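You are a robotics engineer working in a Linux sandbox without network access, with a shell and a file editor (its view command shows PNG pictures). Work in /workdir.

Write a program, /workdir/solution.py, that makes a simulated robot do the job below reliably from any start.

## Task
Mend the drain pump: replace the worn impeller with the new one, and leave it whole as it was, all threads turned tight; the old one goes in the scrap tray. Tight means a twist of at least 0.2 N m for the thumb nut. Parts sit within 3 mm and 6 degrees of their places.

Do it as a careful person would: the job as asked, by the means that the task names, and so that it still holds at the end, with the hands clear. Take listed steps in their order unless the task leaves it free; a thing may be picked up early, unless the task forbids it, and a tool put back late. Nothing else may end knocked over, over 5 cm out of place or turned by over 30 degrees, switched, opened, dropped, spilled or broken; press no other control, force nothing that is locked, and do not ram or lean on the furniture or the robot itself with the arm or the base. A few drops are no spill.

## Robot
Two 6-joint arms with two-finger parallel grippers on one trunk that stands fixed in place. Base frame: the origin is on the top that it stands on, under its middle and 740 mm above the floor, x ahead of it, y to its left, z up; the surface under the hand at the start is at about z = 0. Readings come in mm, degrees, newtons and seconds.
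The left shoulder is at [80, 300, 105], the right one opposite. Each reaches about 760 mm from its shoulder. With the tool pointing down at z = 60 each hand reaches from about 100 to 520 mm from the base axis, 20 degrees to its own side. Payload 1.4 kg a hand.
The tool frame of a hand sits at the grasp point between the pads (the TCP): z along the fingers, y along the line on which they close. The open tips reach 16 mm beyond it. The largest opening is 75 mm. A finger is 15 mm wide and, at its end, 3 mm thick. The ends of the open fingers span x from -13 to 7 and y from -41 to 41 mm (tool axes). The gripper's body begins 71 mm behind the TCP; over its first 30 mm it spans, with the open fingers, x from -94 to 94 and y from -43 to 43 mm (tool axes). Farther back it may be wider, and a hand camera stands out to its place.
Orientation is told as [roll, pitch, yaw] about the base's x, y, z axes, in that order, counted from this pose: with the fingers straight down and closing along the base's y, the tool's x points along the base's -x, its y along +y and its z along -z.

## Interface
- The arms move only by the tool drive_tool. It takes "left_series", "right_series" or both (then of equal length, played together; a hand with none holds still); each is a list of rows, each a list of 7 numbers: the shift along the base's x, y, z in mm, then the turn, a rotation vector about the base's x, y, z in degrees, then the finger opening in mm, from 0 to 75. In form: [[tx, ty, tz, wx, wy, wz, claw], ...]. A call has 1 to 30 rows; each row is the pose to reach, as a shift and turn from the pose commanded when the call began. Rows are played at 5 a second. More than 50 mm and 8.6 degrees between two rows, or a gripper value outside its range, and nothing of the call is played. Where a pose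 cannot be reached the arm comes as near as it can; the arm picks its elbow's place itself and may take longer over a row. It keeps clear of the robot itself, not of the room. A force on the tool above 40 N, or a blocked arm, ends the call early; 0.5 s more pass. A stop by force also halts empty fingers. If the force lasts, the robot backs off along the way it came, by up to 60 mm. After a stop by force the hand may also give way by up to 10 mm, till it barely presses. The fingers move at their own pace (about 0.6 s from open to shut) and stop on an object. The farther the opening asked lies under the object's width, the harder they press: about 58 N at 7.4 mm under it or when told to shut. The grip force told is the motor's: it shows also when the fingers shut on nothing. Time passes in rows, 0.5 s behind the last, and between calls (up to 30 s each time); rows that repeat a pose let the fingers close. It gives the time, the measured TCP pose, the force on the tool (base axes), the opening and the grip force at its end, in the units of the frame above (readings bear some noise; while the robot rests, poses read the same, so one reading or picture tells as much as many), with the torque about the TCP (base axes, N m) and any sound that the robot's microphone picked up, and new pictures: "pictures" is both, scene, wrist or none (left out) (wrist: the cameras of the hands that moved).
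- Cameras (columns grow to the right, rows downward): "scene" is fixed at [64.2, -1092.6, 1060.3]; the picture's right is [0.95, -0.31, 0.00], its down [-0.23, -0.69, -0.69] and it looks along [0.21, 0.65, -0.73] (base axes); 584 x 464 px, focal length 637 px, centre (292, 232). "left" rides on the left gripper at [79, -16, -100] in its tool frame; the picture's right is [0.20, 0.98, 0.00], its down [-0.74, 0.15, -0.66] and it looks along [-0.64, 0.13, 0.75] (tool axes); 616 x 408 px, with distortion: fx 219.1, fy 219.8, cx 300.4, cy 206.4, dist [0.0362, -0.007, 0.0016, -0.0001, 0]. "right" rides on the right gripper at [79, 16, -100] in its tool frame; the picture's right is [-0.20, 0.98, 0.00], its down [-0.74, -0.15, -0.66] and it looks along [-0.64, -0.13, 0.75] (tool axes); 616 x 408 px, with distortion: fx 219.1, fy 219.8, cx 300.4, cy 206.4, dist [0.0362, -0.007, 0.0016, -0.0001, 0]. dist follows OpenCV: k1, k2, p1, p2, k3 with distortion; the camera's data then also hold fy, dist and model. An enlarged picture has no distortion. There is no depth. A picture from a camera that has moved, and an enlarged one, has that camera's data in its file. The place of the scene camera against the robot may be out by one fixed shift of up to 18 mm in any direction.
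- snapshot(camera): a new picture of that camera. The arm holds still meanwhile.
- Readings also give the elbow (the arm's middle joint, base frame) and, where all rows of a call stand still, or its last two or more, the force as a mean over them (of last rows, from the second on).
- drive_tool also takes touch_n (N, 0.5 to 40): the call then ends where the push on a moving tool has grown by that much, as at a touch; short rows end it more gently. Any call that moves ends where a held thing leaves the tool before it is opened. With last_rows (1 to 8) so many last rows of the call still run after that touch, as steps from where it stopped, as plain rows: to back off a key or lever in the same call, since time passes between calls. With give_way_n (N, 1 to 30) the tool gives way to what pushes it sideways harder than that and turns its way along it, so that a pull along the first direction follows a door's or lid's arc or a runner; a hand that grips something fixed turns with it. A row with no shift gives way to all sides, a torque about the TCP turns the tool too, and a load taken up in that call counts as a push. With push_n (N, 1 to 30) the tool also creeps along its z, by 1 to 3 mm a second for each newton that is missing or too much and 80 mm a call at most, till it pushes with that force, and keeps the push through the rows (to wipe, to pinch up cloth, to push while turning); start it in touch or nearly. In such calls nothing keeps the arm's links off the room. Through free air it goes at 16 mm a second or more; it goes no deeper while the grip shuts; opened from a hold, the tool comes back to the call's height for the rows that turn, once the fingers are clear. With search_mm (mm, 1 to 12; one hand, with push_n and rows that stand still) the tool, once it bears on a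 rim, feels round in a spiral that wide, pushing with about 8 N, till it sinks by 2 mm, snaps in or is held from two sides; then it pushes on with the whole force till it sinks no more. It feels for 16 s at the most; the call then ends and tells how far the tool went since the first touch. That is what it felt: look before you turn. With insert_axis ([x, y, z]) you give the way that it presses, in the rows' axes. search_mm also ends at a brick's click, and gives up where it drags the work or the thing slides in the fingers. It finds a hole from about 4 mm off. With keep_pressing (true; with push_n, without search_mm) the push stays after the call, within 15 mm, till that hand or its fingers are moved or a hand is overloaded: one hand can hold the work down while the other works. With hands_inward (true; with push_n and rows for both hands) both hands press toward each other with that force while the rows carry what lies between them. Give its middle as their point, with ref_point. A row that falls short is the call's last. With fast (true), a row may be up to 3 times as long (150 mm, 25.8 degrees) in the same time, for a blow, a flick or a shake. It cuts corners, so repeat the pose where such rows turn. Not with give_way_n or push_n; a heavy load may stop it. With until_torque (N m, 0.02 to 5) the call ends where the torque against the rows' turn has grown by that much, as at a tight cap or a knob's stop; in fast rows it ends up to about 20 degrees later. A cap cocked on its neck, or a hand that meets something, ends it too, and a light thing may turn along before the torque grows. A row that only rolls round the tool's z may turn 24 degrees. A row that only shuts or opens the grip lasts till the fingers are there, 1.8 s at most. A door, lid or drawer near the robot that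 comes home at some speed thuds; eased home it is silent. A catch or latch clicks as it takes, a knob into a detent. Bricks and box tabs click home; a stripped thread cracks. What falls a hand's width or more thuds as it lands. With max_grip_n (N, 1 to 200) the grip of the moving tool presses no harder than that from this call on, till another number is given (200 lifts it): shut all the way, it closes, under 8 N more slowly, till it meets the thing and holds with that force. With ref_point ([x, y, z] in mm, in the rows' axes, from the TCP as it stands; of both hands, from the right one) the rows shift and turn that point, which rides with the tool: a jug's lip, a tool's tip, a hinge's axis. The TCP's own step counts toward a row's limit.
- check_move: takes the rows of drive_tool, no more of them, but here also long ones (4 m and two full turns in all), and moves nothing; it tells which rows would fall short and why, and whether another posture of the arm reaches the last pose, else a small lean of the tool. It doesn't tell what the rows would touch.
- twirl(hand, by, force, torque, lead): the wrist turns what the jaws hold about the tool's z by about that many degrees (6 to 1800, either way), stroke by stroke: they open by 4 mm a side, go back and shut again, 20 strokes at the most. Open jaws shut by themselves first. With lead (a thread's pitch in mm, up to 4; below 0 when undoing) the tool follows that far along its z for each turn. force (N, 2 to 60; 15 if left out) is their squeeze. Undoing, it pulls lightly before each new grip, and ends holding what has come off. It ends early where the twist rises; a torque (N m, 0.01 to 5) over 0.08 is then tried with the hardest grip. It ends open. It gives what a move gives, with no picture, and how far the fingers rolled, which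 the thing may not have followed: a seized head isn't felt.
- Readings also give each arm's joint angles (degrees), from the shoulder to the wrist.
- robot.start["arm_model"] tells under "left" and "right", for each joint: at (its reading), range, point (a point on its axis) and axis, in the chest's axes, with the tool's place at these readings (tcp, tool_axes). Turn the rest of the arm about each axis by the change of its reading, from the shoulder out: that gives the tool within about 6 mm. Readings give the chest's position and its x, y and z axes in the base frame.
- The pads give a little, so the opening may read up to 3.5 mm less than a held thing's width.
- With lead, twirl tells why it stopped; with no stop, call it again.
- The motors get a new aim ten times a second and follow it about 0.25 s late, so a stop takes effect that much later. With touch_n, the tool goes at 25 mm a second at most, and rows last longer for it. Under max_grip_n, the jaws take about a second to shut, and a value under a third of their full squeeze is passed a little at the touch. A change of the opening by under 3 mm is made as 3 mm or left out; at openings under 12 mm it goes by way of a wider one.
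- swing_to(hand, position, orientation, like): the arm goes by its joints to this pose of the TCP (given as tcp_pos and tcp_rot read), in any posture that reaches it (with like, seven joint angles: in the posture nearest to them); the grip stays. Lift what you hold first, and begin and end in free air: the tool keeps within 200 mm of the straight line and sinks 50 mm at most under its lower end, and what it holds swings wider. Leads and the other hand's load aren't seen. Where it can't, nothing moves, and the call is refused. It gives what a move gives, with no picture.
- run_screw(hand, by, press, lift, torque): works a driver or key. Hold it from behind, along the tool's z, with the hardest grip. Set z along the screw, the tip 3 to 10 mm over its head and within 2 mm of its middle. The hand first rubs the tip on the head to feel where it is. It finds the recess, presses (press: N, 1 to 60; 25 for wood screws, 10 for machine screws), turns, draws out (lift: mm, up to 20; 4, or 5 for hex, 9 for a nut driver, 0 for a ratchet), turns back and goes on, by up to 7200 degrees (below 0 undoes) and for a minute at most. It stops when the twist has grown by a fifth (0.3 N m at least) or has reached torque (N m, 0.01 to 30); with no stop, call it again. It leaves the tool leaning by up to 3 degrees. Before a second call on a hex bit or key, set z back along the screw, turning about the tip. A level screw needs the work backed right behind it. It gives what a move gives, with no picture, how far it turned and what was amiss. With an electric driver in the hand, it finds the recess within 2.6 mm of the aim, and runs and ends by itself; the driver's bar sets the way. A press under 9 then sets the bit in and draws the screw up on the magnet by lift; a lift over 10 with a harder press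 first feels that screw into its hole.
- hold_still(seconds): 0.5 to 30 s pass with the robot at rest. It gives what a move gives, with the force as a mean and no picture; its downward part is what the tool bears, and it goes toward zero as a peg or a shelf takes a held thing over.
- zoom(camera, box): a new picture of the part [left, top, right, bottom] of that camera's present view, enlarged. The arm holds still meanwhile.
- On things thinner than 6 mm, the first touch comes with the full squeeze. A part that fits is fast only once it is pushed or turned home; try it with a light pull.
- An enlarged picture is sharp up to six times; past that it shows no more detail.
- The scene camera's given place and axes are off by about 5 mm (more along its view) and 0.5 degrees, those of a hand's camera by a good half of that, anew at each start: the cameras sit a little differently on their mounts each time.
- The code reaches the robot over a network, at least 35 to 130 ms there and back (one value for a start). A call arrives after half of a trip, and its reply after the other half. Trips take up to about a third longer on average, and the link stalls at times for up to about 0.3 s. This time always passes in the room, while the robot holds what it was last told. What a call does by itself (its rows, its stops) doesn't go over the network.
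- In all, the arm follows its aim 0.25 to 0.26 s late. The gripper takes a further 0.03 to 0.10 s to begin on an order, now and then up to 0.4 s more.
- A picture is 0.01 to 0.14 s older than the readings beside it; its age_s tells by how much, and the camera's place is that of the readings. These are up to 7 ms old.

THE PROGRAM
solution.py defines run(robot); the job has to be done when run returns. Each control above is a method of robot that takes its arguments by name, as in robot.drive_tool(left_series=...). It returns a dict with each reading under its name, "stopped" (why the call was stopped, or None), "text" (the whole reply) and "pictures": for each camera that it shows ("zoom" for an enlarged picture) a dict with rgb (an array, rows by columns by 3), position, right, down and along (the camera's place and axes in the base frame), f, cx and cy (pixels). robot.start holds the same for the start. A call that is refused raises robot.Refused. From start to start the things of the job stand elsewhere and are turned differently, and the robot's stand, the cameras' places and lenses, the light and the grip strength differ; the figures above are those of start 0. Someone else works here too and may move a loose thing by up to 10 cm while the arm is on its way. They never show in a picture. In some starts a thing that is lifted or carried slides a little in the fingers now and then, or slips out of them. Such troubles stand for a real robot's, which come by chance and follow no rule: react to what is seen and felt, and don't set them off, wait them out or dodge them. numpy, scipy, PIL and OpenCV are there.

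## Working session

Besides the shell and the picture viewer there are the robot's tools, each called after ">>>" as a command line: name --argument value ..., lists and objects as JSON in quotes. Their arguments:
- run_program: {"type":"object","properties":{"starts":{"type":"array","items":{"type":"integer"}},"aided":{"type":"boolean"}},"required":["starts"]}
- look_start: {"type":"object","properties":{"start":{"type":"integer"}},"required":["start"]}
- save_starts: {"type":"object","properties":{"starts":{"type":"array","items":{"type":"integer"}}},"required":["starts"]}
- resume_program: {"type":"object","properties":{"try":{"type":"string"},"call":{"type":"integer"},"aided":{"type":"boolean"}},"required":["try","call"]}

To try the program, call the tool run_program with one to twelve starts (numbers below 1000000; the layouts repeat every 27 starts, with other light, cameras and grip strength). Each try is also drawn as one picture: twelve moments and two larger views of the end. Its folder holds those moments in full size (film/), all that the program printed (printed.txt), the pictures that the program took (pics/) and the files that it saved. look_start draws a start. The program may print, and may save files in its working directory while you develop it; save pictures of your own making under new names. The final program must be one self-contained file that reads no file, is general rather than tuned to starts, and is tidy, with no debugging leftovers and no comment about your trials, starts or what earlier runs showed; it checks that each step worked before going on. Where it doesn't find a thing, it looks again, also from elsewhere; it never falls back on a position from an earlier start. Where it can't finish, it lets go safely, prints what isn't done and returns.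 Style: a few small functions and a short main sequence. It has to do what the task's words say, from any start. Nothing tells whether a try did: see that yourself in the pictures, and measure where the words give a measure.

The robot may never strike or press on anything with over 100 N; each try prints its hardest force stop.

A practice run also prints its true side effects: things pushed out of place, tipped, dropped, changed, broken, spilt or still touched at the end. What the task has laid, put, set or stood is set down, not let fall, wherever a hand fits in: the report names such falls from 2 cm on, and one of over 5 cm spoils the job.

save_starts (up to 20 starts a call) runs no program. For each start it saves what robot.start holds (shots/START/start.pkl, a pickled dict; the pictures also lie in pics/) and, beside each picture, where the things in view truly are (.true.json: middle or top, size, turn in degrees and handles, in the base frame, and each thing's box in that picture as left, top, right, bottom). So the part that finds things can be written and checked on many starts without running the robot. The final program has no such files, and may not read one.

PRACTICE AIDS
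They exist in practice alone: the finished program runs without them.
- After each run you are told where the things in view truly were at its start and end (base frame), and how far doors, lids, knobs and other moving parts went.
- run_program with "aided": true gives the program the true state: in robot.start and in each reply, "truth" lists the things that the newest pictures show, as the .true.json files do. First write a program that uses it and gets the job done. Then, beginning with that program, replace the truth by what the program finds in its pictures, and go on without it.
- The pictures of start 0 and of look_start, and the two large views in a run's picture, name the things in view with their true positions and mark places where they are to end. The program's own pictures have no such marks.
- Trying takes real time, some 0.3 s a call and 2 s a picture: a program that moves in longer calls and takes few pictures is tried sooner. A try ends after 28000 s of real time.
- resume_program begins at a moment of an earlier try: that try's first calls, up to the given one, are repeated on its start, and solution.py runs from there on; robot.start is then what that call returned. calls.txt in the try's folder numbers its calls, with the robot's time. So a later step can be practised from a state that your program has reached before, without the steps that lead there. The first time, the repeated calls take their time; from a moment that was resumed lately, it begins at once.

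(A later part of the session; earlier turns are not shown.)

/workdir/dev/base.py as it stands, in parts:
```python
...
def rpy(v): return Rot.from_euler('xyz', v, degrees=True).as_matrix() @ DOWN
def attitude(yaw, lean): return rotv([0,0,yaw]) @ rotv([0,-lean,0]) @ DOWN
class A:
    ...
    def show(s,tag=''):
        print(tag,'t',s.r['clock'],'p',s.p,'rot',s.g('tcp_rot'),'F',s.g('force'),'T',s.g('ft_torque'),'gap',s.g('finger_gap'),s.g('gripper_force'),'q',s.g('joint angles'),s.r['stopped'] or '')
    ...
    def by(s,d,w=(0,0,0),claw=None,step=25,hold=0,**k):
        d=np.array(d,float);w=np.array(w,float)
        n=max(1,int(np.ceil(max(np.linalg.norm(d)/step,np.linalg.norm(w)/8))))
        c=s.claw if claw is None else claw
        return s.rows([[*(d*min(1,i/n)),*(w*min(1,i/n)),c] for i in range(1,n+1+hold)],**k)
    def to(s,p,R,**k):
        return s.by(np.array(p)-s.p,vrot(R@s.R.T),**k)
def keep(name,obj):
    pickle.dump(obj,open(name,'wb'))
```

```bash
cd /workdir; cut -c1-200 runs/005_start0/printed.txt | sed -n 2,62p; ls runs/005_start0 runs/005_start0/pics;  python3 -c "
from PIL import Image
import glob
fs=sorted(glob.glob('runs/005_start0/pics/*.png'))[3:]
print(fs)
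im=Image.new('RGB',(616*2,408))
for i,f in enumerate(fs):
    im.paste(Image.open(f),(616*(i%3),464*(i//3)))
im.save('/tmp/m.png')
"
```

```text
 t 0.0 p [ 397.7 -295.5  119.4] rot [ 0.4  1.7 -0.1] F [-0.4  0.1 -0.1] T [ 0.01  0.01 -0.01] gap 75.0 0.1 q [ 0.5 26.3  0.  73.7 81.7 89.6  0.6] 
up t 1.0 p [ 395.8 -295.5  146.2] rot [ 0.4  1.4 -0.1] F [-4.2 -0.5 -2.5] T [ 0.   -0.07  0.02] gap 75.0 0.1 q [ 0.5 26.3  0.  67.4 87.6 89.6  0.6] 
clock: 1.0
left_tcp_pos: [396.0, 294.8, 112.8]
left_tcp_rot: [-0.5, 1.2, 0.2]
left_force: [0.9, -0.8, 0.1]
left_ft_torque: [0.02, -0.01, 0.0]
left_finger_gap: 75.0
left_gripper_force: 0.0
left_joint angles: [0.5, 25.3, 0.0, 76.6, 79.3, 89.5, 0.7]
left_elbow: [193.1, 299.0, 344.1]
right_tcp_pos: [395.8, -295.5, 146.2]
right_tcp_rot: [0.4, 1.4, -0.1]
right_force: [-4.2, -0.5, -2.5]
right_ft_torque: [0.0, -0.07, 0.02]
right_finger_gap: 75.0
right_gripper_force: 0.1
right_joint angles: [0.5, 26.3, 0.0, 67.4, 87.6, 89.6, 0.6]
right_elbow: [197.1, -299.0, 342.1]
right hand out of reach, approached as far as the arm can: row 2 (row 2: joint 4 at its end (1 is at the shoulder); short by 4.0 mm and 0.0 degrees)
right joints allow a turn about the tool's z of: [120.0, -120.0]
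chest position: [0.2, 0.0, 104.9]
chest axes: [[1.0, 0.0, 0.0], [0.0, 1.0, 0.0], [0.0, 0.0, 1.0]]
to t 3.0 p [ 256.6 -266.9  174.1] rot [  0.5 -10.1  -0.1] F [ 2.9 -1.1  3. ] T [0.03 0.01 0.04] gap 75.0 0.2 q [  8.4 -14.3   0.  104.9  79.4  91.    8.5] 
to t 3.8 p [ 253.4 -267.3  175.8] rot [ -0.1 -10.2   0.2] F [ 1.6 -1.   2. ] T [ 0.06 -0.05  0.02] gap 75.0 0.1 q [  9.1 -14.9   0.  104.9  79.9  91.7   8.7] 
to t 4.5 p [ 252.6 -266.1  175.8] rot [  0. -10.   0.] F [ 1.7 -0.3  1. ] T [ 0.03 -0.01  0.07] gap 75.0 0.0 q [  9.3 -14.9   0.  104.9  80.1  91.6   9.2] 
to t 5.3 p [ 252.2 -266.6  175.1] rot [-0.1 -9.9 -0.1] F [ 2.4 -0.2  1.8] T [ 0.02 -0.05  0.02] gap 75.0 0.0 q [  9.2 -14.9   0.  105.1  80.   91.7   9.2] 
to t 6.2 p [ 252.3 -266.9  175. ] rot [-0.1 -9.8 -0.2] F [ 0.5 -0.1  0.3] T [ 0.03 -0.01  0.02] gap 75.0 0.0 q [  9.1 -14.9   0.  105.1  80.   91.6   9.2] 
taken
0 1 t 7.2 p [ 252.5 -266.9  174.9] rot [-0.1 -9.8 -0.3] F [0.  0.2 0.3] T [ 0.05  0.03 -0.04] gap 75.0 0.0 q [  9.  -14.9   0.  105.1  80.   91.6   9.1] 
0 1 t 8.0 p [ 252.4 -266.9  174.9] rot [-0.1 -9.8 -0.3] F [-0.6  0.9 -0.3] T [ 0.03  0.   -0.01] gap 75.0 0.0 q [  9.  -14.9   0.  105.1  80.   91.7   9.2] 
0 1 t 8.8 p [ 252.6 -266.8  174.7] rot [-0.1 -9.8 -0.3] F [-0.9  0.7  0.2] T [ 0.04  0.01 -0.04] gap 75.0 0.0 q [  9.  -14.8   0.  105.1  80.   91.7   9.2] 
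0 1 t 9.6 p [ 252.7 -267.1  173.8] rot [-0.1 -9.6 -0.3] F [-1.2  1.  -0.7] T [0.02 0.   0.  ] gap 75.0 0.1 q [  9.  -14.6   0.  105.1  80.   91.7   9.2] 
0 1 t 10.4 p [ 252.8 -267.1  173.7] rot [-0.1 -9.5 -0.3] F [-2.4 -0.2 -0.7] T [-0.01  0.03  0.  ] gap 75.0 0.0 q [  9.  -14.6   0.  105.1  80.   91.7   9.2] 
0 1 t 11.2 p [ 253.4 -267.1  173. ] rot [-0.2 -9.2 -0.3] F [-1.7 -0.2 -1.9] T [0.05 0.   0.01] gap 75.0 0.1 q [  9.  -14.2   0.  105.1  80.   91.7   9.2] 
0 -1 t 12.0 p [ 253.4 -267.4  173. ] rot [-0.2 -9.2 -0.3] F [-1.5  0.8 -2. ] T [ 0.02  0.   -0.03] gap 75.0 0.0 q [  8.9 -14.2   0.  105.1  80.   91.7   9.1] 
0 -1 t 12.8 p [ 253.4 -267.3  173. ] rot [-0.2 -9.2 -0.3] F [0.4 1.  1.4] T [-0.02  0.05 -0.04] gap 75.0 0.1 q [  8.9 -14.2   0.  105.1  80.   91.6   9.1] 
0 -1 t 13.6 p [ 253.3 -267.3  173. ] rot [-0.2 -9.2 -0.3] F [1.6 0.5 1.5] T [ 0.02  0.08 -0.02] gap 75.0 0.0 q [  9.  -14.2   0.  105.1  80.   91.6   9.1] 
0 -1 t 14.4 p [ 253.2 -267.2  173.2] rot [-0.2 -9.3 -0.2] F [1.6 1.1 1.9] T [ 0.04  0.06 -0.05] gap 75.0 0.0 q [  9.  -14.3   0.  105.1  80.   91.6   9.1] 
0 -1 t 15.2 p [ 252.5 -267.5  173.7] rot [-0.1 -9.5 -0.2] F [3.  0.7 2.4] T [ 0.    0.01 -0.01] gap 75.0 0.1 q [  9.  -14.6   0.  105.2  80.   91.6   9.1] 
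0 -1 t 16.0 p [ 252.3 -267.5  174. ] rot [-0.1 -9.6 -0.2] F [2.8 1.6 2.3] T [-0.03  0.01 -0.05] gap 75.0 0.0 q [  9.  -14.8   0.  105.2  80.1  91.6   9.1] 
1 1 t 16.8 p [ 252.3 -266.8  173.9] rot [-0.1 -9.6 -0.1] F [1.9 0.4 0.9] T [ 0.05 -0.01  0.06] gap 75.0 0.2 q [  9.2 -14.7   0.  105.2  80.   91.7   9.1] 
1 1 t 17.6 p [ 252.3 -266.3  173.9] rot [-0.1 -9.6 -0.1] F [ 1.2 -0.7  0.4] T [0.02 0.01 0.06] gap 75.0 0.1 q [  9.3 -14.7   0.  105.2  80.   91.7   9.2] 
1 1 t 18.4 p [ 251.7 -264.7  173.8] rot [-0.1 -9.6  0. ] F [3.3 0.6 2.5] T [0.02 0.06 0.05] gap 75.0 0.2 q [  9.7 -14.8   0.  105.3  80.   91.7   9.6] 
1 1 t 19.2 p [ 251.5 -264.1  173.7] rot [ 0.  -9.6  0. ] F [ 2.9 -1.2  2.5] T [0.02 0.01 0.07] gap 75.0 0.1 q [  9.9 -14.8   0.  105.3  80.   91.7   9.7] 
1 1 t 20.0 p [ 251.4 -263.3  173.7] rot [ 0.  -9.6  0. ] F [-0.3 -2.  -0.5] T [0.04 0.01 0.09] gap 75.0 0.0 q [ 10.1 -14.7   0.  105.3  80.   91.7   9.9] 
1 1 t 20.8 p [ 251.5 -262.3  173.9] rot [ 0.  -9.6  0. ] F [ 1.5 -1.3  1. ] T [0.04 0.02 0.03] gap 75.0 0.1 q [ 10.3 -14.8   0.  105.3  80.   91.7  10.1] 
1 -1 t 21.6 p [ 251.5 -262.4  173.8] rot [ 0.  -9.6  0. ] F [1.  0.4 1.7] T [0.04 0.05 0.02] gap 75.0 0.2 q [ 10.2 -14.8   0.  105.3  80.   91.7  10.1] 
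1 -1 t 22.4 p [ 251.5 -263.3  173.5] rot [ 0.  -9.5 -0.1] F [1.7 0.9 0.5] T [0.   0.01 0.02] gap 75.0 0.1 q [ 10.1 -14.8   0.  105.3  80.   91.7  10.1] 
1 -1 t 23.2 p [ 251.5 -263.7  173.5] rot [ 0.  -9.5 -0.2] F [1.8 0.9 0.7] T [ 0.02  0.   -0.04] gap 75.0 0.0 q [ 10.  -14.8   0.  105.3  80.   91.7  10. ] 
1 -1 t 24.1 p [ 251.6 -264.8  173.5] rot [-0.1 -9.5 -0.3] F [2.1 1.3 1.6] T [0.   0.03 0.  ] gap 75.0 0.1 q [  9.6 -14.8   0.  105.4  80.   91.7   9.8] 
1 -1 t 24.9 p [ 251.8 -265.5  173.3] rot [-0.1 -9.5 -0.3] F [0.7 1.4 0.4] T [ 0.01  0.01 -0.05] gap 75.0 0.0 q [  9.4 -14.8   0.  105.3  80.   91.7   9.6] 
1 -1 t 25.7 p [ 251.9 -266.9  173.4] rot [-0.1 -9.5 -0.3] F [0.9 1.1 1.1] T [ 0.03  0.02 -0.05] gap 75.0 0.0 q [  9.1 -14.8   0.  105.4  80.   91.7   9.3] 
2 1 t 26.5 p [ 251.8 -267.   173.4] rot [-0.1 -9.5 -0.3] F [0.4 1.2 0.2] T [ 0.02 -0.02 -0.05] gap 75.0 0.1 q [  9.1 -14.8   0.  105.3  80.   91.7   9.3] 
2 1 t 27.3 p [ 252.  -267.3  173.4] rot [-0.2 -9.5 -0.3] F [-0.8 -0.2 -1.8] T [ 0.01 -0.02 -0.01] gap 75.0 0.1 q [  9.  -14.7   0.  105.3  80.   91.7   9.2] 
2 1 t 28.1 p [ 252.1 -267.6  174.1] rot [-0.2 -9.5 -0.3] F [-1.8  0.2 -2.2] T [ 0.02 -0.09  0.02] gap 75.0 0.1 q [  9.  -14.7   0.  105.2  80.2  91.7   9.2] 
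2 1 t 28.9 p [ 251.4 -267.5  175.5] rot [-0.2 -9.5 -0.3] F [-2.5  0.2 -4.2] T [ 0.06 -0.08 -0.02] gap 75.0 0.0 q [  9.  -14.7   0.  104.9  80.5  91.7   9.2] 
2 1 t 29.7 p [ 251.7 -267.4  176. ] rot [-0.1 -9.6 -0.3] F [-1.2 -0.5 -2.7] T [ 0.04 -0.06  0.  ] gap 75.0 0.0 q [  9.  -14.7   0.  104.8  80.5  91.7   9.2] 
2 1 t 30.5 p [ 251.7 -267.4  176. ] rot [-0.1 -9.6 -0.3] F [-1.4  0.5 -2.9] T [ 0.04 -0.04 -0.01] gap 75.0 0.1 q [  9.  -14.7   0.  104.7  80.5  91.7   9.2] 
2 -1 t 31.4 p [ 251.8 -267.4  176.1] rot [-0.1 -9.6 -0.3] F [-0.6 -1.  -2.3] T [ 0.08 -0.08  0.  ] gap 75.0 0.1 q [  9.1 -14.7   0.  104.7  80.5  91.7   9.2] 
2 -1 t 32.2 p [ 251.8 -267.3  176.1] rot [-0.1 -9.6 -0.3] F [-0.1 -0.6  0. ] T [ 0.03 -0.05  0.01] gap 75.0 0.0 q [  9.1 -14.7   0.  104.7  80.5  91.7   9.2] 
runs/005_start0:
calls.txt
film
film.png
log.pkl
pics
printed.txt
solution.py

runs/005_start0/pics:
000_left.json
000_left.png
000_right.json
000_right.png
000_scene.json
000_scene.png
008_right.json
008_right.png
009_zoom.json
009_zoom.png
['runs/005_start0/pics/008_right.png', 'runs/005_start0/pics/009_zoom.png']
```

View /tmp/m.png

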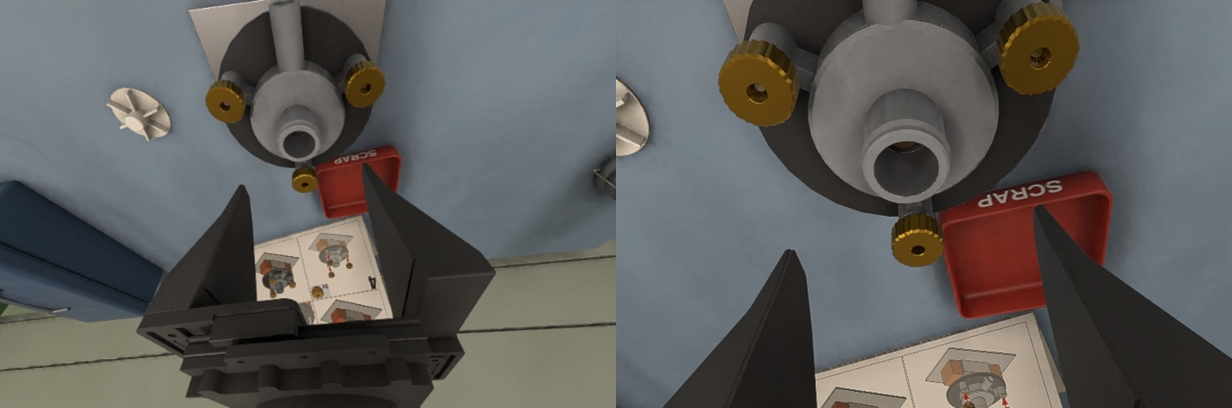

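```bash
cd /workdir; cat >> dev/base.py <<'E'
def project(pic,P):
    M=np.array([pic['right'],pic['down'],pic['along']]); c=(np.atleast_2d(P)-pic['position'])@M.T
    return c[:,:2]/c[:,2:]*pic['f']+[pic['cx'],pic['cy']]
def zoom_at(robot,cam,pic,P,radius):
    u=project(pic,P)[0]; d=(np.array(P)-pic['position'])@np.array(pic['along']); h=radius/d*pic['f']
    H,W=pic['rgb'].shape[:2]
    b=[max(0,u[0]-h*W/H),max(0,u[1]-h),min(W,u[0]+h*W/H),min(H,u[1]+h)]
    return robot.zoom(camera=cam,box=[int(round(x)) for x in b])['pictures']['zoom']
E
cat > dev/e2.py <<'E'
def run(robot):
    a=A(robot,'right'); log=[]
    C=np.array([253,-267,85.])
    a.by([0,0,25],[0,-8,0])
    for tgt,yaw,lean in [([253,-267,160],0,0),([253,-267,160],70,0),([253,-267,160],-80,0),([230,-267,160],0,25),([290,-267,160],-40,10)]:
        for i in range(2): a.to(tgt,attitude(yaw,lean))
        a.show()
        pic=robot.snapshot(camera='right')['pictures']['right']
        log.append((a.r,pic,zoom_at(robot,'right',pic,C,85)))
    a.to([300,-400,160],attitude(-40,10))
    a.to([300,-460,100],attitude(-40,0))
    for gap in (75,50,26,0):
        a.by([0,0,0],claw=gap,hold=4); a.show()
        pic=robot.snapshot(camera='right')['pictures']['right']
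        log.append((a.r,pic,robot.zoom(camera='right',box=[190,130,430,290])['pictures']['zoom']))
    sc=robot.start['pictures']['scene']
    a.by([0,0,0],claw=30,hold=4)
    for yaw in (-18,-108,-63):
        a.to([300,-460,100],attitude(yaw,0)); a.show()
        log.append((a.r,None,zoom_at(robot,'scene',sc,a.p+[0,0,50],110)))
    keep('log.pkl',log)
E
cat dev/base.py dev/e2.py > solution.py
cat > dev/mont.py <<'E'
import sys,glob
from PIL import Image
def mont(fs,out='/tmp/m.png',cols=3,scale=1.0):
    ims=[Image.open(f) if isinstance(f,str) else Image.fromarray(f) for f in fs]
    w=int(max(i.width for i in ims)*scale);h=int(max(i.height for i in ims)*scale)
    cols=min(cols,len(ims))
    im=Image.new('RGB',(w*cols,h*((len(ims)+cols-1)//cols)))
    for k,i in enumerate(ims):
        if scale!=1: i=i.resize((int(i.width*scale),int(i.height*scale)),Image.LANCZOS)
        im.paste(i,(w*(k%cols),h*(k//cols)))
    im.save(out)
if __name__=='__main__':
    mont(sys.argv[1:])
E
```

```text
(no output)
```

>>> run_program --starts '[0]'

```text
start 0: the program ran to its end; ended at 38 s after 42 calls; force stops 0; side effects: none; picture: runs/006_start0/film.png
truly, at the start (base frame, mm): drain pump motor middle [253.0, -267.0, 51.0], turned -95.0 degrees; new impeller middle [254.0, -454.0, 12.0], turned -139.0 degrees; pump cover middle [249.0, -267.0, 96.0], turned -95.0 degrees; thumb nut middle [309.0, -272.0, 99.0], turned -95.0 degrees; thumb nut middle [230.0, -216.0, 99.0], turned -95.0 degrees; thumb nut middle [220.0, -312.0, 99.0], turned -95.0 degrees; pump scrap top [424.0, -205.0, 4.0], turned -88.0 degrees; coiled drain hose middle [460.0, 260.0, 39.0], turned -90.0 degrees; scrap tray middle [424.0, -205.0, 14.0], turned -88.0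 degrees; leaflet middle [663.0, -375.0, 133.0], turned -76.0 degrees
truly, at the end (base frame, mm): drain pump motor middle [253.0, -267.0, 51.0], turned -95.0 degrees; new impeller middle [254.0, -454.0, 12.0], turned -139.0 degrees; pump cover middle [249.0, -267.0, 96.0], turned -95.0 degrees; thumb nut middle [230.0, -216.0, 99.0], turned -95.0 degrees; thumb nut middle [220.0, -312.0, 99.0], turned -95.0 degrees; coiled drain hose middle [460.0, 260.0, 39.0], turned -90.0 degrees; scrap tray middle [424.0, -205.0, 14.0], turned -88.0 degrees; tool case middle [470.0, -780.0, 58.0], turned -2.0 degrees; leaflet middle [663.0, -375.0, 133.0], turned -76.0 degrees
 t 3.4 p [ 251.8 -267.4  160. ] rot [0.1 0.  0.1] F [ 1.  -0.9 -0.5] T [ 0.02 -0.04  0.03] gap 75.0 0.0 q [  7.8  -7.    0.  103.2  83.8  89.9   7.8] 
 t 6.8 p [ 253.4 -266.5  160.4] rot [-0.2  0.1 70. ] F [1.7 1.9 1.3] T [-0.03 -0.01 -0.05] gap 75.0 0.1 q [ 19.9 -10.6   0.  106.2  84.4  90.2 -50.1] 
 t 12.2 p [ 251.9 -268.1  159.7] rot [  0.1   0.2 -80.1] F [2.6 0.9 1.3] T [-0.03 -0.07  0.05] gap 75.0 0.1 q [ -3.4 -15.3   0.  109.9  85.3  89.8  76.7] 
 t 16.0 p [ 228.9 -267.5  160.4] rot [ -0.2 -25.   -0.1] F [-1.6 -0.8 -0.2] T [-0.05  0.02 -0.1 ] gap 75.0 0.0 q [ 13.5 -34.5   0.  121.1  69.   95.9  12.4] 
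 t 18.8 p [ 289.7 -266.9  159.5] rot [ -0.1  -9.8 -39.8] F [-0.8  0.3 -2.3] T [-0.02 -0.03  0.08] gap 75.0 0.0 q [  5.6  -7.7   0.  102.9  78.   97.   45. ] 
 t 23.8 p [ 300.3 -460.5   98.8] rot [  0.2  -0.4 -40.3] F [-2.3  2.7 -1.7] T [-0.02  0.05 -0.02] gap 75.0 0.0 q [-34.7  13.1   0.   95.8  70.7  89.9   5.6] 
 t 25.8 p [ 300.7 -460.9   99. ] rot [  0.2  -0.5 -40.3] F [-1.4  2.1 -1.1] T [ 0.04  0.04 -0.06] gap 50.1 0.0 q [-34.7  13.1   0.   95.8  70.6  89.9   5.7] 
 t 27.8 p [ 301.5 -461.5   98.4] rot [  0.3  -0.4 -40.4] F [-2.9  2.4 -1.2] T [-0.01  0.01 -0.02] gap 26.0 0.0 q [-34.7  13.4   0.   95.5  70.7  89.7   5.6] 
 t 29.8 p [ 301.9 -461.9   98.5] rot [  0.3  -0.5 -40.4] F [ 0.   1.1 -0.8] T [ 0.    0.04 -0.02] gap 0.0 44.4 q [-34.7  13.4   0.   95.5  70.5  89.8   5.6] 
 t 33.0 p [ 301.4 -461.7  100.5] rot [  0.2  -0.2 -18.4] F [ 0.8 -1.5  0.6] T [ 0.03  0.02 -0.1 ] gap 30.0 0.0 q [-31.9  13.4   0.   95.   71.4  89.8 -13.5] 
 t 36.1 p [ 302.1 -460.2   99.3] rot [  -0.7    0.5 -106.6] F [ 3.  -2.4  1. ] T [-0.01  0.03  0.06] gap 30.0 0.1 q [-41.5   8.4   0.  101.5  70.9  89.9  65.2] 
 t 38.0 p [ 297.9 -460.6  101.8] rot [  0.5  -0.5 -64.5] F [-1.4  0.4 -0.8] T [ 0.04  0.01 -0.08] gap 30.0 0.0 q [-38.   11.2   0.   97.4  70.7  89.8  26.5]
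```

```bash
cd /workdir; python3 dev/mont.py runs/006_start0/pics/*zoom.png
```

```text
(no output)
```

View /tmp/m.png

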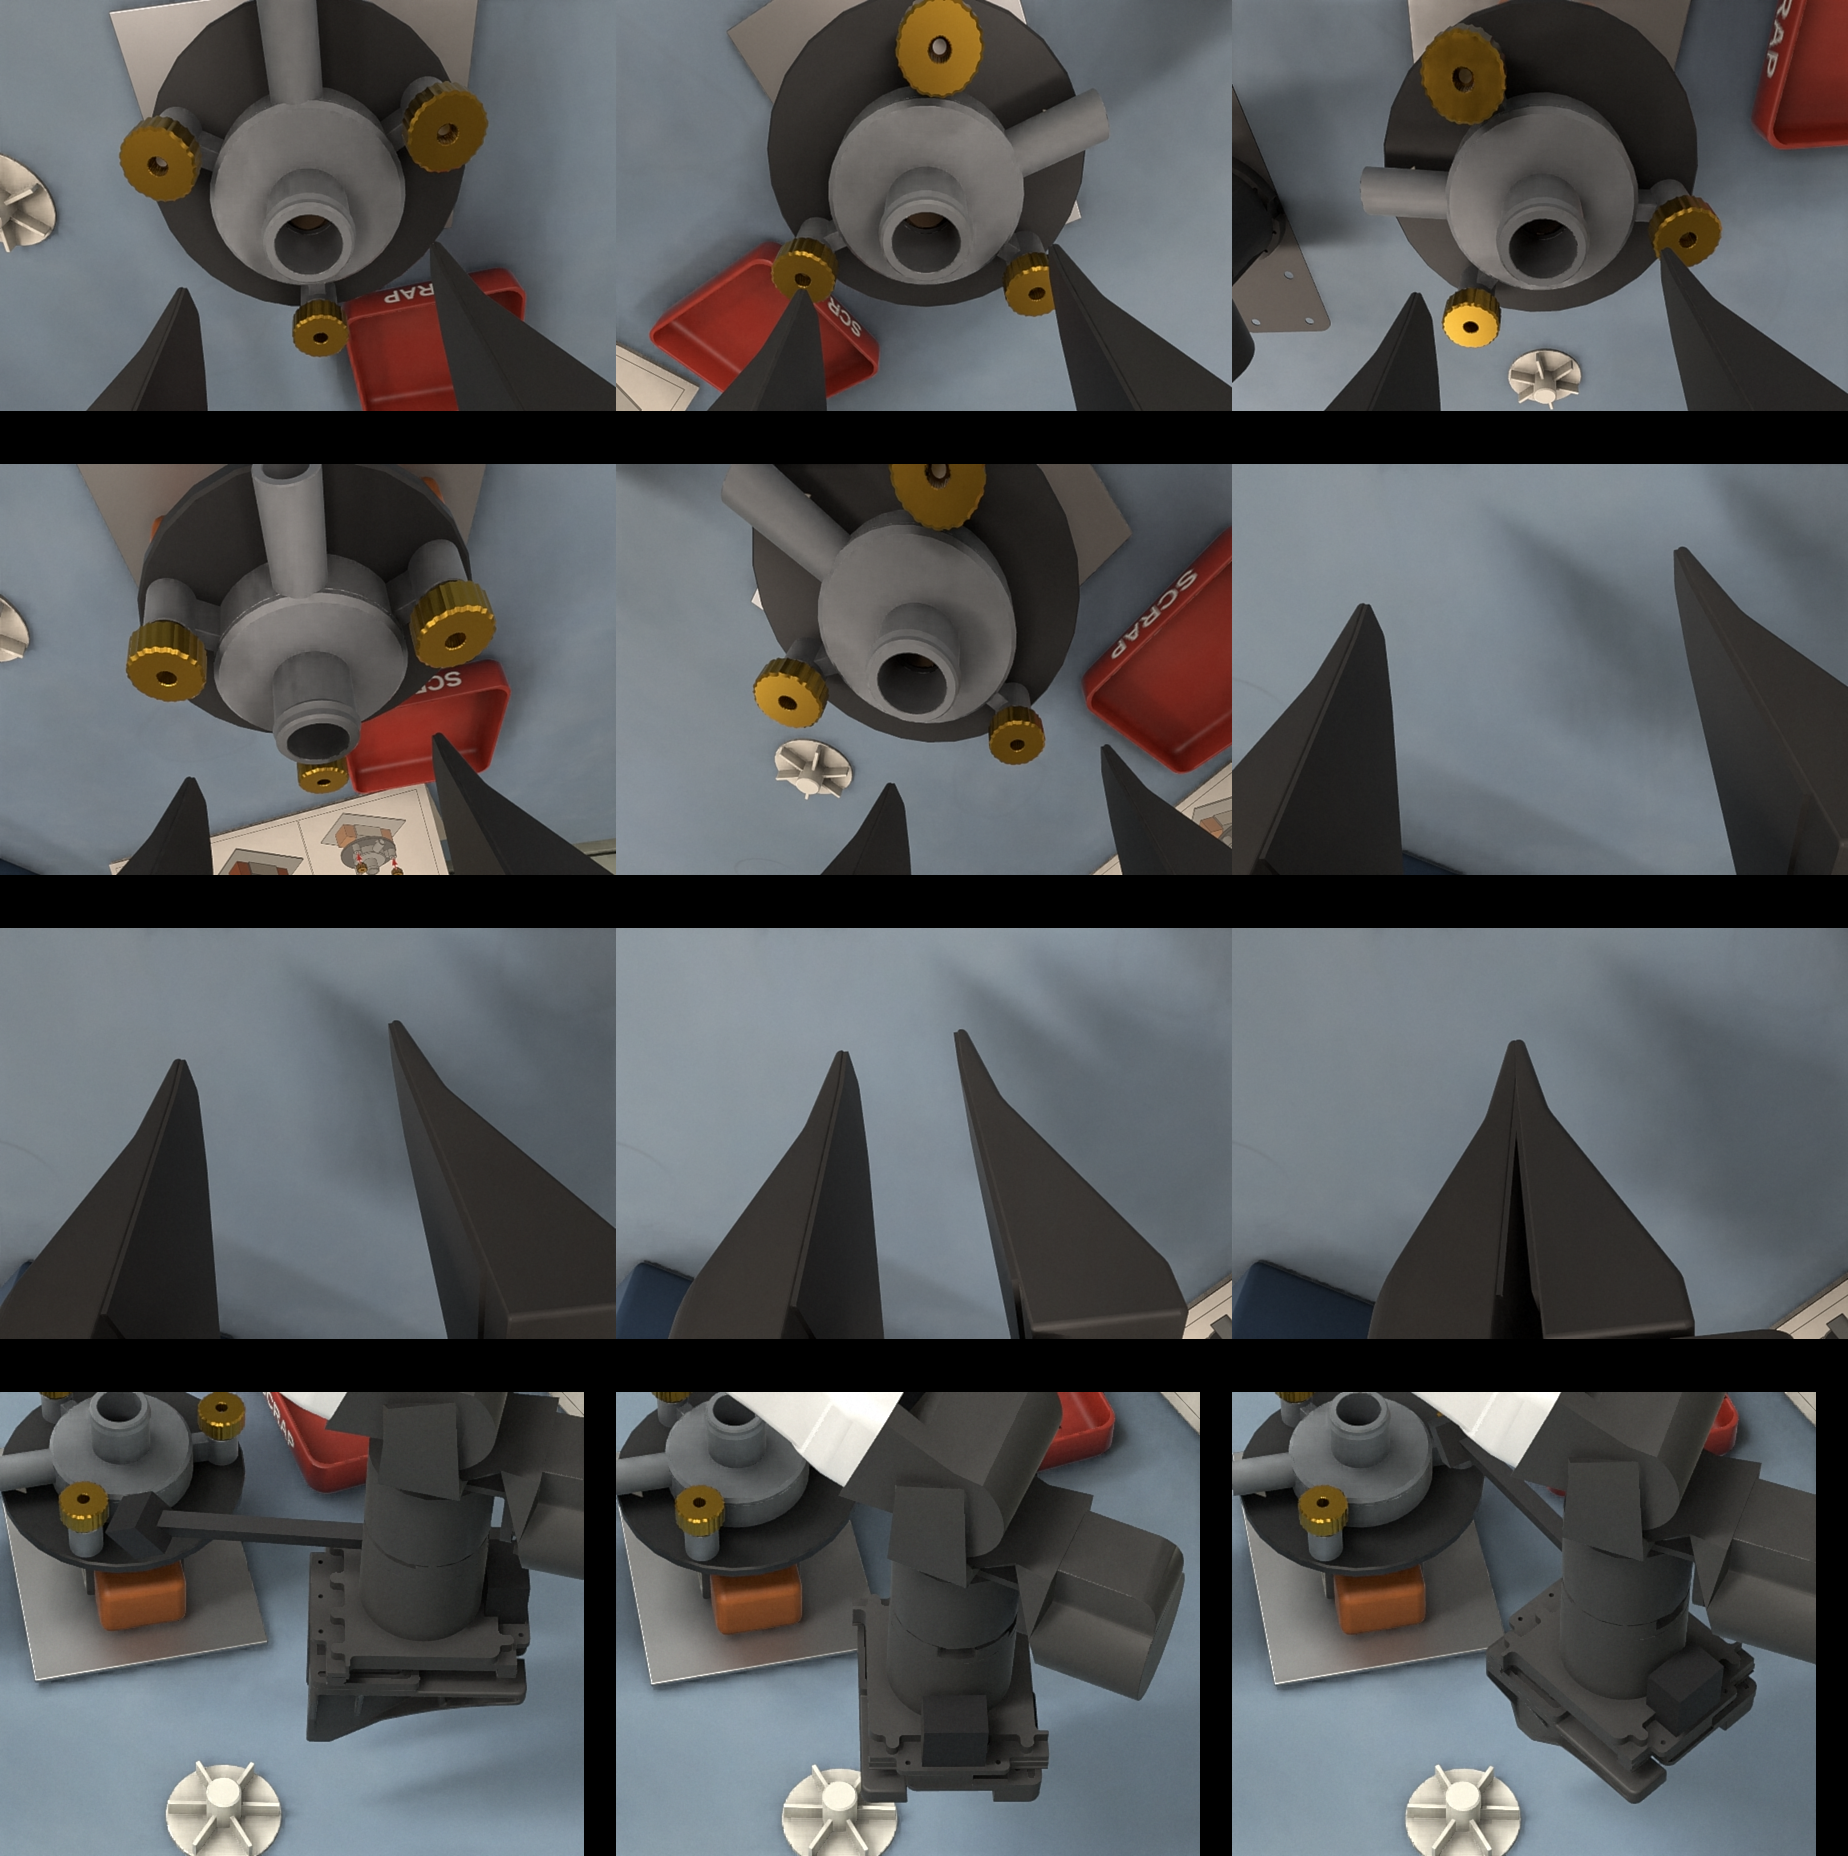

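```bash
cd /workdir; cat > dev/vis.py <<'E'
import numpy as np, cv2
from scipy.spatial import ConvexHull
from scipy.spatial.transform import Rotation
from scipy.ndimage import gaussian_filter1d

def turn(vector):
    return Rotation.from_rotvec(np.radians(vector)).as_matrix()
def pose(position=(0,0,0), rotation=np.eye(3)):
    T=np.eye(4); T[:3,:3]=rotation; T[:3,3]=position; return T
def upright(x,y,z=0,yaw=0): return pose((x,y,z),turn([0,0,yaw]))
def apply(T,P): return np.asarray(P,float)@T[:3,:3].T+T[:3,3]
inv=np.linalg.inv

# lightness (log), yellowness, redness
LOOK=dict(table=(4.85,-.05,-.06),gold=(4.5,.65,.17),bore=(3.5,.4,.15),grey=(4.75,0,0),black=(4.0,0,0),dark=(4.0,0,0),steel=(4.9,0.02,.02),
          red=(4.3,.1,.5),white=(5.2,.06,.03),worn=(4.8,.25,.1),finger=(3.8,0,0),none=(np.nan,)*3)
SCALE=np.array([1,2.5,2.5])
class Solid:
    def __init__(s,look,points):
        s.points=np.array(points,float); s.look=np.array(LOOK[look])*SCALE; s.name=look
        s.planes=np.unique(ConvexHull(s.points).equations.round(5),axis=0)
def lathe(look,rings,at=(0,0),sides=32):
    a=np.arange(sides)*2*np.pi/sides
    return Solid(look,[(at[0]+r*np.cos(t),at[1]+r*np.sin(t),z) for r,z in rings for t in a])
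def block(look,xs,ys,zs,yaw=0):
    return Solid(look,apply(upright(0,0,0,yaw),[(x,y,z) for x in xs for y in ys for z in zs]))
def placed(T,solids): return [Solid(s.name,apply(T,s.points)) for s in solids]

class View:
    def __init__(s,pic):
        s.rgb=pic['rgb']; s.f=pic['f']; s.c=np.array([pic['cx'],pic['cy']])-0.5
        if 'dist' in pic:
            K=np.array([[s.f,0,s.c[0]],[0,pic['fy'],s.c[1]],[0,0,1]]); K2=K.copy(); K2[1,1]=s.f
            s.rgb=cv2.undistort(s.rgb,K,np.array(pic['dist']),None,K2)
        s.T=pose(pic['position'],Rotation.from_matrix(np.array([pic['right'],pic['down'],pic['along']]).T).as_matrix())
        r,g,b=cv2.split(cv2.GaussianBlur(s.rgb.astype(np.float32),(0,0),0.8))
        s.look=(np.dstack([np.log((r+g+b)/3+10),(g-b)/(g+b+20),(r-g)/(r+g+20)])*SCALE).astype(np.float32)
        s.size=np.array(s.rgb.shape[1::-1])
    def pixel(s,P):
        q=apply(inv(s.T),P); return q[...,:2]/np.maximum(q[...,2:],1)*s.f+s.c
    def ray(s,uv):
        uv=np.asarray(uv,float); return np.concatenate([(uv-s.c)/s.f,np.ones_like(uv[...,:1])],-1)@s.T[:3,:3].T

def cast(solids,eye,rays):
    depth=np.full(len(rays),np.inf); index=np.full(len(rays),-1)
    for i,s in enumerate(solids):
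        slope=rays@s.planes[:,:3].T; t=-(s.planes[:,:3]@eye+s.planes[:,3])/np.where(slope==0,1e-12,slope)
        enter=np.where(slope<0,t,0).max(1); leave=np.where(slope>=0,t,np.inf).min(1)
        hit=(enter<leave)&(enter<depth); depth[hit]=enter[hit]; index[hit]=i
    return index

def outline(view,model,T,others=(),spacing=5):
    P,N,owner,ref=[],[],[],[]
    for i,s in enumerate(model):
        if s.name=='none': continue
        uv=view.pixel(apply(T,s.points)); ring=cv2.convexHull(uv.astype(np.float32),returnPoints=False)[:,0]
        ring=np.append(ring,ring[0]); seg=np.diff(uv[ring],axis=0); L=np.hypot(*seg.T); run=np.append(0,np.cumsum(L))
        at=np.arange(spacing/2,run[-1],max(spacing,run[-1]/400)); k=np.searchsorted(run,at)-1; t=((at-run[k])/L[k])[:,None]
        P.append(s.points[ring[k]]*(1-t)+s.points[ring[k+1]]*t); N.append(seg[k][:,::-1]*[1,-1]/L[k,None]); owner+=[i]*len(k)
        ref+=list(zip([i]*len(k),ring[k],ring[k+1],t[:,0]))
    P,N,owner=np.vstack(P),np.vstack(N),np.array(owner); uv=view.pixel(apply(T,P))
    ok=((uv>4)&(uv<view.size-5)).all(1); P,N,owner,uv=P[ok],N[ok],owner[ok],uv[ok]; ref=np.array(ref)[ok]
    every=placed(T,model)+list(others) if False else None
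    Ti=inv(T); every=list(model)+[Moved(s,Ti) for s in others]; eye=apply(Ti,view.T[:3,3])
    inner,outer,far=(cast(every,eye,view.ray(uv+d*N)@T[:3,:3]) for d in (-0.7,1.5,4))
    looks=np.array([s.look for s in every]+[np.array(LOOK['table'])*SCALE])
    step=looks[outer]-looks[owner]
    ok=(inner==owner)&(np.linalg.norm(step,axis=1)>0.15)&(outer<len(model))&((looks[far]==looks[outer]).all(1))
    outline.ref=ref[ok]; outline.outer=outer[ok]
    return P[ok],N[ok],step[ok]
class Moved:
    def __init__(s,o,T):
        s.look=o.look; s.name=o.name; s.planes=o.planes@inv(T)

def responses(view,uv,N,step,reach):
    k=np.arange(-reach-3,reach+4); at=(uv[:,None]+N[:,None]*k[None,:,None]).astype(np.float32)
    prof=cv2.remap(view.look,at[...,0],at[...,1],cv2.INTER_LINEAR,borderMode=cv2.BORDER_REPLICATE)
    size=np.linalg.norm(step,axis=1,keepdims=True)
    line=(prof*(step/size)[:,None]).sum(2)
    return gaussian_filter1d(line,0.8,axis=1,order=1)[:,3:-3]*3.2/size

def nudged(T,d,pivot):
    R=turn(d[3:]); return pose(pivot+d[:3]-R@pivot,R)@T

def fit(view,model,T,others=(),slack=(8,3),reaches=(30,10,5,3)):
    T0=T; pivot=apply(T,np.mean([s.points.mean(0) for s in model],0)); total=np.zeros(6)
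    prior=np.diag(1/np.repeat(slack,3)**2) if len(slack)==2 else np.diag(1/np.array(slack)**2)
    for n,reach in enumerate(reaches):
        P,N,step=outline(view,model,T,others)
        if len(P)<12: return T,0,0
        uv=view.pixel(apply(T,P)); resp=responses(view,uv,N,step,reach); k=np.arange(-reach,reach+1)
        J=np.array([((view.pixel(apply(nudged(T0,total+e*.01,pivot),P))-uv)*N).sum(1)/.01 for e in np.eye(6)]).T
        d=np.zeros(6); rows=np.arange(len(P))
        if reach>6:
            g=np.linspace(-1,1,15); grid=np.array(np.meshgrid(g,g,g[::2])).reshape(3,-1).T
            mm=np.linalg.norm(pivot-view.T[:3,3])/view.f*reach; z=view.T[:3,:3].copy(); z[:,2]=(pivot-view.T[:3,3])/np.linalg.norm(pivot-view.T[:3,3])
            tries=grid*mm*[.8,.8,1]@z.T
            wide=np.minimum(cv2.dilate(resp.astype(np.float32),np.ones((1,1+2*(reach//12)),np.uint8)),.6)
            off=np.rint(tries@J[:,:3].T).astype(int); sc=np.where(abs(off)<=reach,wide[rows,np.clip(off+reach,0,2*reach)],0).mean(1)
            d[:3]=tries[sc.argmax()]
        for width in (max(reach/5,2),max(reach/10,1.5),1.5):
            best=(np.clip(resp,0,None)**.7*np.exp(-.5*((k-(J@d)[:,None])/width/1.5)**2)*np.pad((resp[:,1:-1]>=resp[:,2:])&(resp[:,1:-1]>resp[:,:-2]),((0,0),(1,1)))).argmax(1).clip(1,2*reach-1)
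            a,b,c=(resp[rows,best+j] for j in (-1,0,1))
            off=k[best]+np.clip((a-c)/np.minimum(2*(a-2*b+c),-1e-6),-.5,.5); trust=np.clip(b/.5,0,1)*(b>.12)
            for _ in range(4):
                w=trust/(1+((off-J@d)/(width/2))**2)**2*.2
                H=J.T@(J*w[:,None])+prior; d=np.linalg.solve(H,J.T@(w*off)-prior@total)
        total=total+d; T=nudged(T0,total,pivot)
    res=off-J@d; good=(abs(res)<1.5)&(trust>.3)
    fit.dbg=dict(P=P,N=N,target=uv+N*off[:,None],good=good,res=res,trust=trust,ref=outline.ref,outer=outline.outer,cov=inv(H),total=total)
    return T,good.mean(),len(P)

def draw(view,T,scale=1):
    im=cv2.resize(view.rgb,None,fx=scale,fy=scale,interpolation=cv2.INTER_CUBIC); D=fit.dbg
    for u,g in zip(view.pixel(apply(T,D['P'])),D['good']):
        cv2.circle(im,tuple(int(round(x)) for x in (u+.5)*scale-.5),1,(0,255,0) if g else (255,0,255),-1)
    return im
E
cat > dev/mod.py <<'E'
from vis import *
D=dict(stud=56.,nr=12.8,nr2=12.2,nz0=4.5,nz1=17.3,hole=3.2,plate=67.8,pz0=64,body=38.,bz=93.,br2=36.,bz2=95.,lug=9.,inr=15.,inr2=16.,bore=12.,outr=9.,outz=83.,top=122.,bead=117.)
def studs(D): return [D['stud']*np.array([np.cos(a),np.sin(a)]) for a in np.radians([90,210,330])]
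def nut(D): return [lathe('gold',[(D['nr'],D['nz0']),(D['nr'],D['nz1']),(D['nr2'],18)]),lathe('gold',[(9,0),(9,5)]),lathe('bore',[(D['hole'],17),(D['hole'],18.05)],sides=16)]
def cover(D):
    m=[lathe('grey',[(D['body'],0),(D['body'],D['bz']-70),(D['br2'],D['bz2']-70)]),lathe('grey',[(D['inr'],20),(D['inr2'],D['bead']-70),(D['inr'],D['top']-70)]),lathe('dark',[(D['bore'],50),(D['bore'],D['top']-70+.05)])]
    m+=placed(pose((0,0,D['outz']-70),turn([90,0,0])),[lathe('grey',[(D['outr'],30),(D['outr'],72)])])
    for s,a in zip(studs(D),(90,210,330)):
        m+=[lathe('grey',[(D['lug'],0),(D['lug'],20)],s),block('grey',(36,50),(-4,4),(0,14),a)]
    return m
def motor(D): return [lathe('black',[(D['plate'],D['pz0']),(D['plate'],70)])]
def pump(D):
    m=motor(D)+placed(upright(0,0,70),cover(D))
    for s in studs(D): m+=placed(upright(*s,90),nut(D))
    return m
def fingers(gap):
    m=[]
    for s in (1,-1):
        h=gap/2
        m+=[Solid('finger',[(x,s*(h+y),z) for x,y,z in [(7,0,16),(-8,0,16),(7,3,16),(-8,3,16),(7,0,-8),(-20,0,-8),(7,6,-8),(-20,6,-8)]]),
            Solid('finger',[(x,s*(h+y),z) for x,y,z in [(7,0,-8),(-20,0,-8),(7,6,-8),(-20,6,-8),(7,0,-71),(-90,0,-71),(7,30,-60),(-90,10,-71)]])]
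    return m
E
cat > dev/t1.py <<'E'
import sys; sys.path.insert(0,'dev')
from mod import *; from base import rpy; from mont import mont
import pickle,json,time
from scipy.optimize import least_squares
log=pickle.load(open('runs/006_start0/log.pkl','rb'))
views=[];
for r,pic,z in log[:5]:
    tool=pose(r['right_tcp_pos'],rpy(r['right_tcp_rot']))
    views.append([View(z),upright(253,-267,0,-95),placed(tool,fingers(75))])
for r,pic,z in log[-3:-1]: pass
import glob
from PIL import Image
def load(f):
    p=json.load(open(f.replace('.png','.json'))); p['rgb']=np.array(Image.open(f).convert('RGB')); return p
views.append([View(load('runs/004_start3/pics/008_zoom.png')),upright(387,-258,0,-119),[]])
def calibrate(views,build,D,free,rounds=4,first=(60,30,10,5,3),slack=(15,4)):
  for it in range(rounds):
    m=build(D); data=[];ims=[]
    for v in views:
        t=time.time()
        T,q,n=fit(v[0],m,v[1],v[2],slack=slack,reaches=first if it==0 else (5,4)); v[1]=T
        if it in(0,rounds-1): print(T[:3,3].round(1),Rotation.from_matrix(T[:3,:3]).as_euler('xyz',degrees=True).round(1),round(q,2),n,round(time.time()-t,2),np.sqrt(np.diag(fit.dbg['cov'])).round(2))
        data.append(fit.dbg); ims.append(draw(v[0],T))
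    def res(x):
        E=dict(D); E.update(zip(free,x)); m=build(E); out=[]
        for j,(v,d) in enumerate(zip(views,data)):
            P=np.array([m[int(i)].points[int(a)]*(1-t)+m[int(i)].points[int(b)]*t for i,a,b,t in d['ref']])
            T=nudged(v[1],x[len(free)+6*j:][:6],v[1][:3,3])
            out.append(((v[0].pixel(apply(T,P))-d['target'])*d['N']).sum(1)*d['trust'])
        return np.concatenate(out+[(x[:len(free)]-[D[k] for k in free])*.5])
    s=least_squares(res,np.r_[[D[k] for k in free],np.zeros(6*len(views))],loss='cauchy',f_scale=.7,max_nfev=6,diff_step=None,x_scale=1.)
    D.update(zip(free,s.x)); print({k:round(float(D[k]),2) for k in free})
  mont(ims)
if __name__=='__main__':
    calibrate(views,pump,D,[k for k in D if k not in('stud',)])
E
python3 dev/t1.py
```

```text
[ 252.1 -267.4   -2.4] [ -0.4  -0.1 -95.2] 0.72 487 0.13 [0.13 0.1  0.23 0.19 0.2  0.14]
[ 251.6 -267.5   -1.8] [ -0.1  -0.1 -95.6] 0.76 463 0.12 [0.1  0.11 0.23 0.17 0.17 0.14]
[ 253.3 -269.2   -2.4] [ -0.3  -0.  -95.9] 0.74 481 0.12 [0.09 0.12 0.23 0.19 0.18 0.14]
[ 255.  -265.7   -0.9] [ -0.    0.5 -95.2] 0.65 439 0.12 [0.2  0.11 0.23 0.21 0.22 0.16]
[ 254.3 -268.2   -2.3] [ -0.2   0.1 -95.9] 0.74 448 0.11 [0.1  0.13 0.22 0.18 0.17 0.13]
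[ 390.1 -247.9   15. ] [-1.000e-01 -1.000e-01 -1.187e+02] 0.67 421 0.1 [1.01 1.21 1.18 0.21 0.19 0.21]
{'nr': 12.64, 'nr2': 11.89, 'nz0': 5.8, 'nz1': 17.05, 'hole': 3.06, 'plate': 67.66, 'pz0': 63.86, 'body': 38.81, 'bz': 91.2, 'br2': 35.49, 'bz2': 95.04, 'lug': 9.0, 'inr': 15.69, 'inr2': 16.59, 'bore': 11.88, 'outr': 9.48, 'outz': 82.07, 'top': 121.85, 'bead': 117.03}
{'nr': 12.69, 'nr2': 11.73, 'nz0': 6.46, 'nz1': 16.7, 'hole': 3.0, 'plate': 67.64, 'pz0': 63.63, 'body': 39.08, 'bz': 90.63, 'br2': 34.33, 'bz2': 95.75, 'lug': 9.07, 'inr': 15.81, 'inr2': 16.65, 'bore': 11.87, 'outr': 9.62, 'outz': 81.53, 'top': 121.7, 'bead': 116.96}
{'nr': 12.7, 'nr2': 11.68, 'nz0': 6.41, 'nz1': 16.66, 'hole': 2.99, 'plate': 67.62, 'pz0': 63.58, 'body': 39.09, 'bz': 90.59, 'br2': 33.87, 'bz2': 96.04, 'lug': 9.09, 'inr': 15.81, 'inr2': 16.64, 'bore': 11.87, 'outr': 9.62, 'outz': 81.48, 'top': 121.67, 'bead': 116.81}
[ 251.9 -267.3   -1.8] [ -0.4  -0.2 -95.5] 0.94 488 0.03 [0.11 0.08 0.21 0.18 0.18 0.1 ]
[ 251.4 -267.8   -1.1] [ -0.2  -0.3 -95.6] 0.95 460 0.03 [0.09 0.1  0.22 0.18 0.17 0.12]
[ 253.4 -268.8   -1.8] [ -0.3   0.2 -95.9] 0.92 479 0.03 [0.09 0.11 0.22 0.19 0.18 0.12]
[ 254.4 -266.    -0.4] [ -0.2   0.2 -95.6] 0.87 440 0.03 [0.16 0.08 0.19 0.18 0.21 0.12]
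[ 254.3 -267.9   -1.6] [ -0.3   0.3 -96. ] 0.95 449 0.03 [0.09 0.11 0.2  0.18 0.17 0.11]
[ 388.5 -246.2   16.9] [-3.000e-01 -1.000e-01 -1.187e+02] 0.82 421 0.03 [0.91 1.1  1.07 0.19 0.18 0.17]
{'nr': 12.7, 'nr2': 11.69, 'nz0': 6.42, 'nz1': 16.64, 'hole': 2.98, 'plate': 67.63, 'pz0': 63.59, 'body': 39.09, 'bz': 90.59, 'br2': 33.52, 'bz2': 96.34, 'lug': 9.09, 'inr': 15.83, 'inr2': 16.69, 'bore': 11.87, 'outr': 9.62, 'outz': 81.49, 'top': 121.68, 'bead': 116.76}
```

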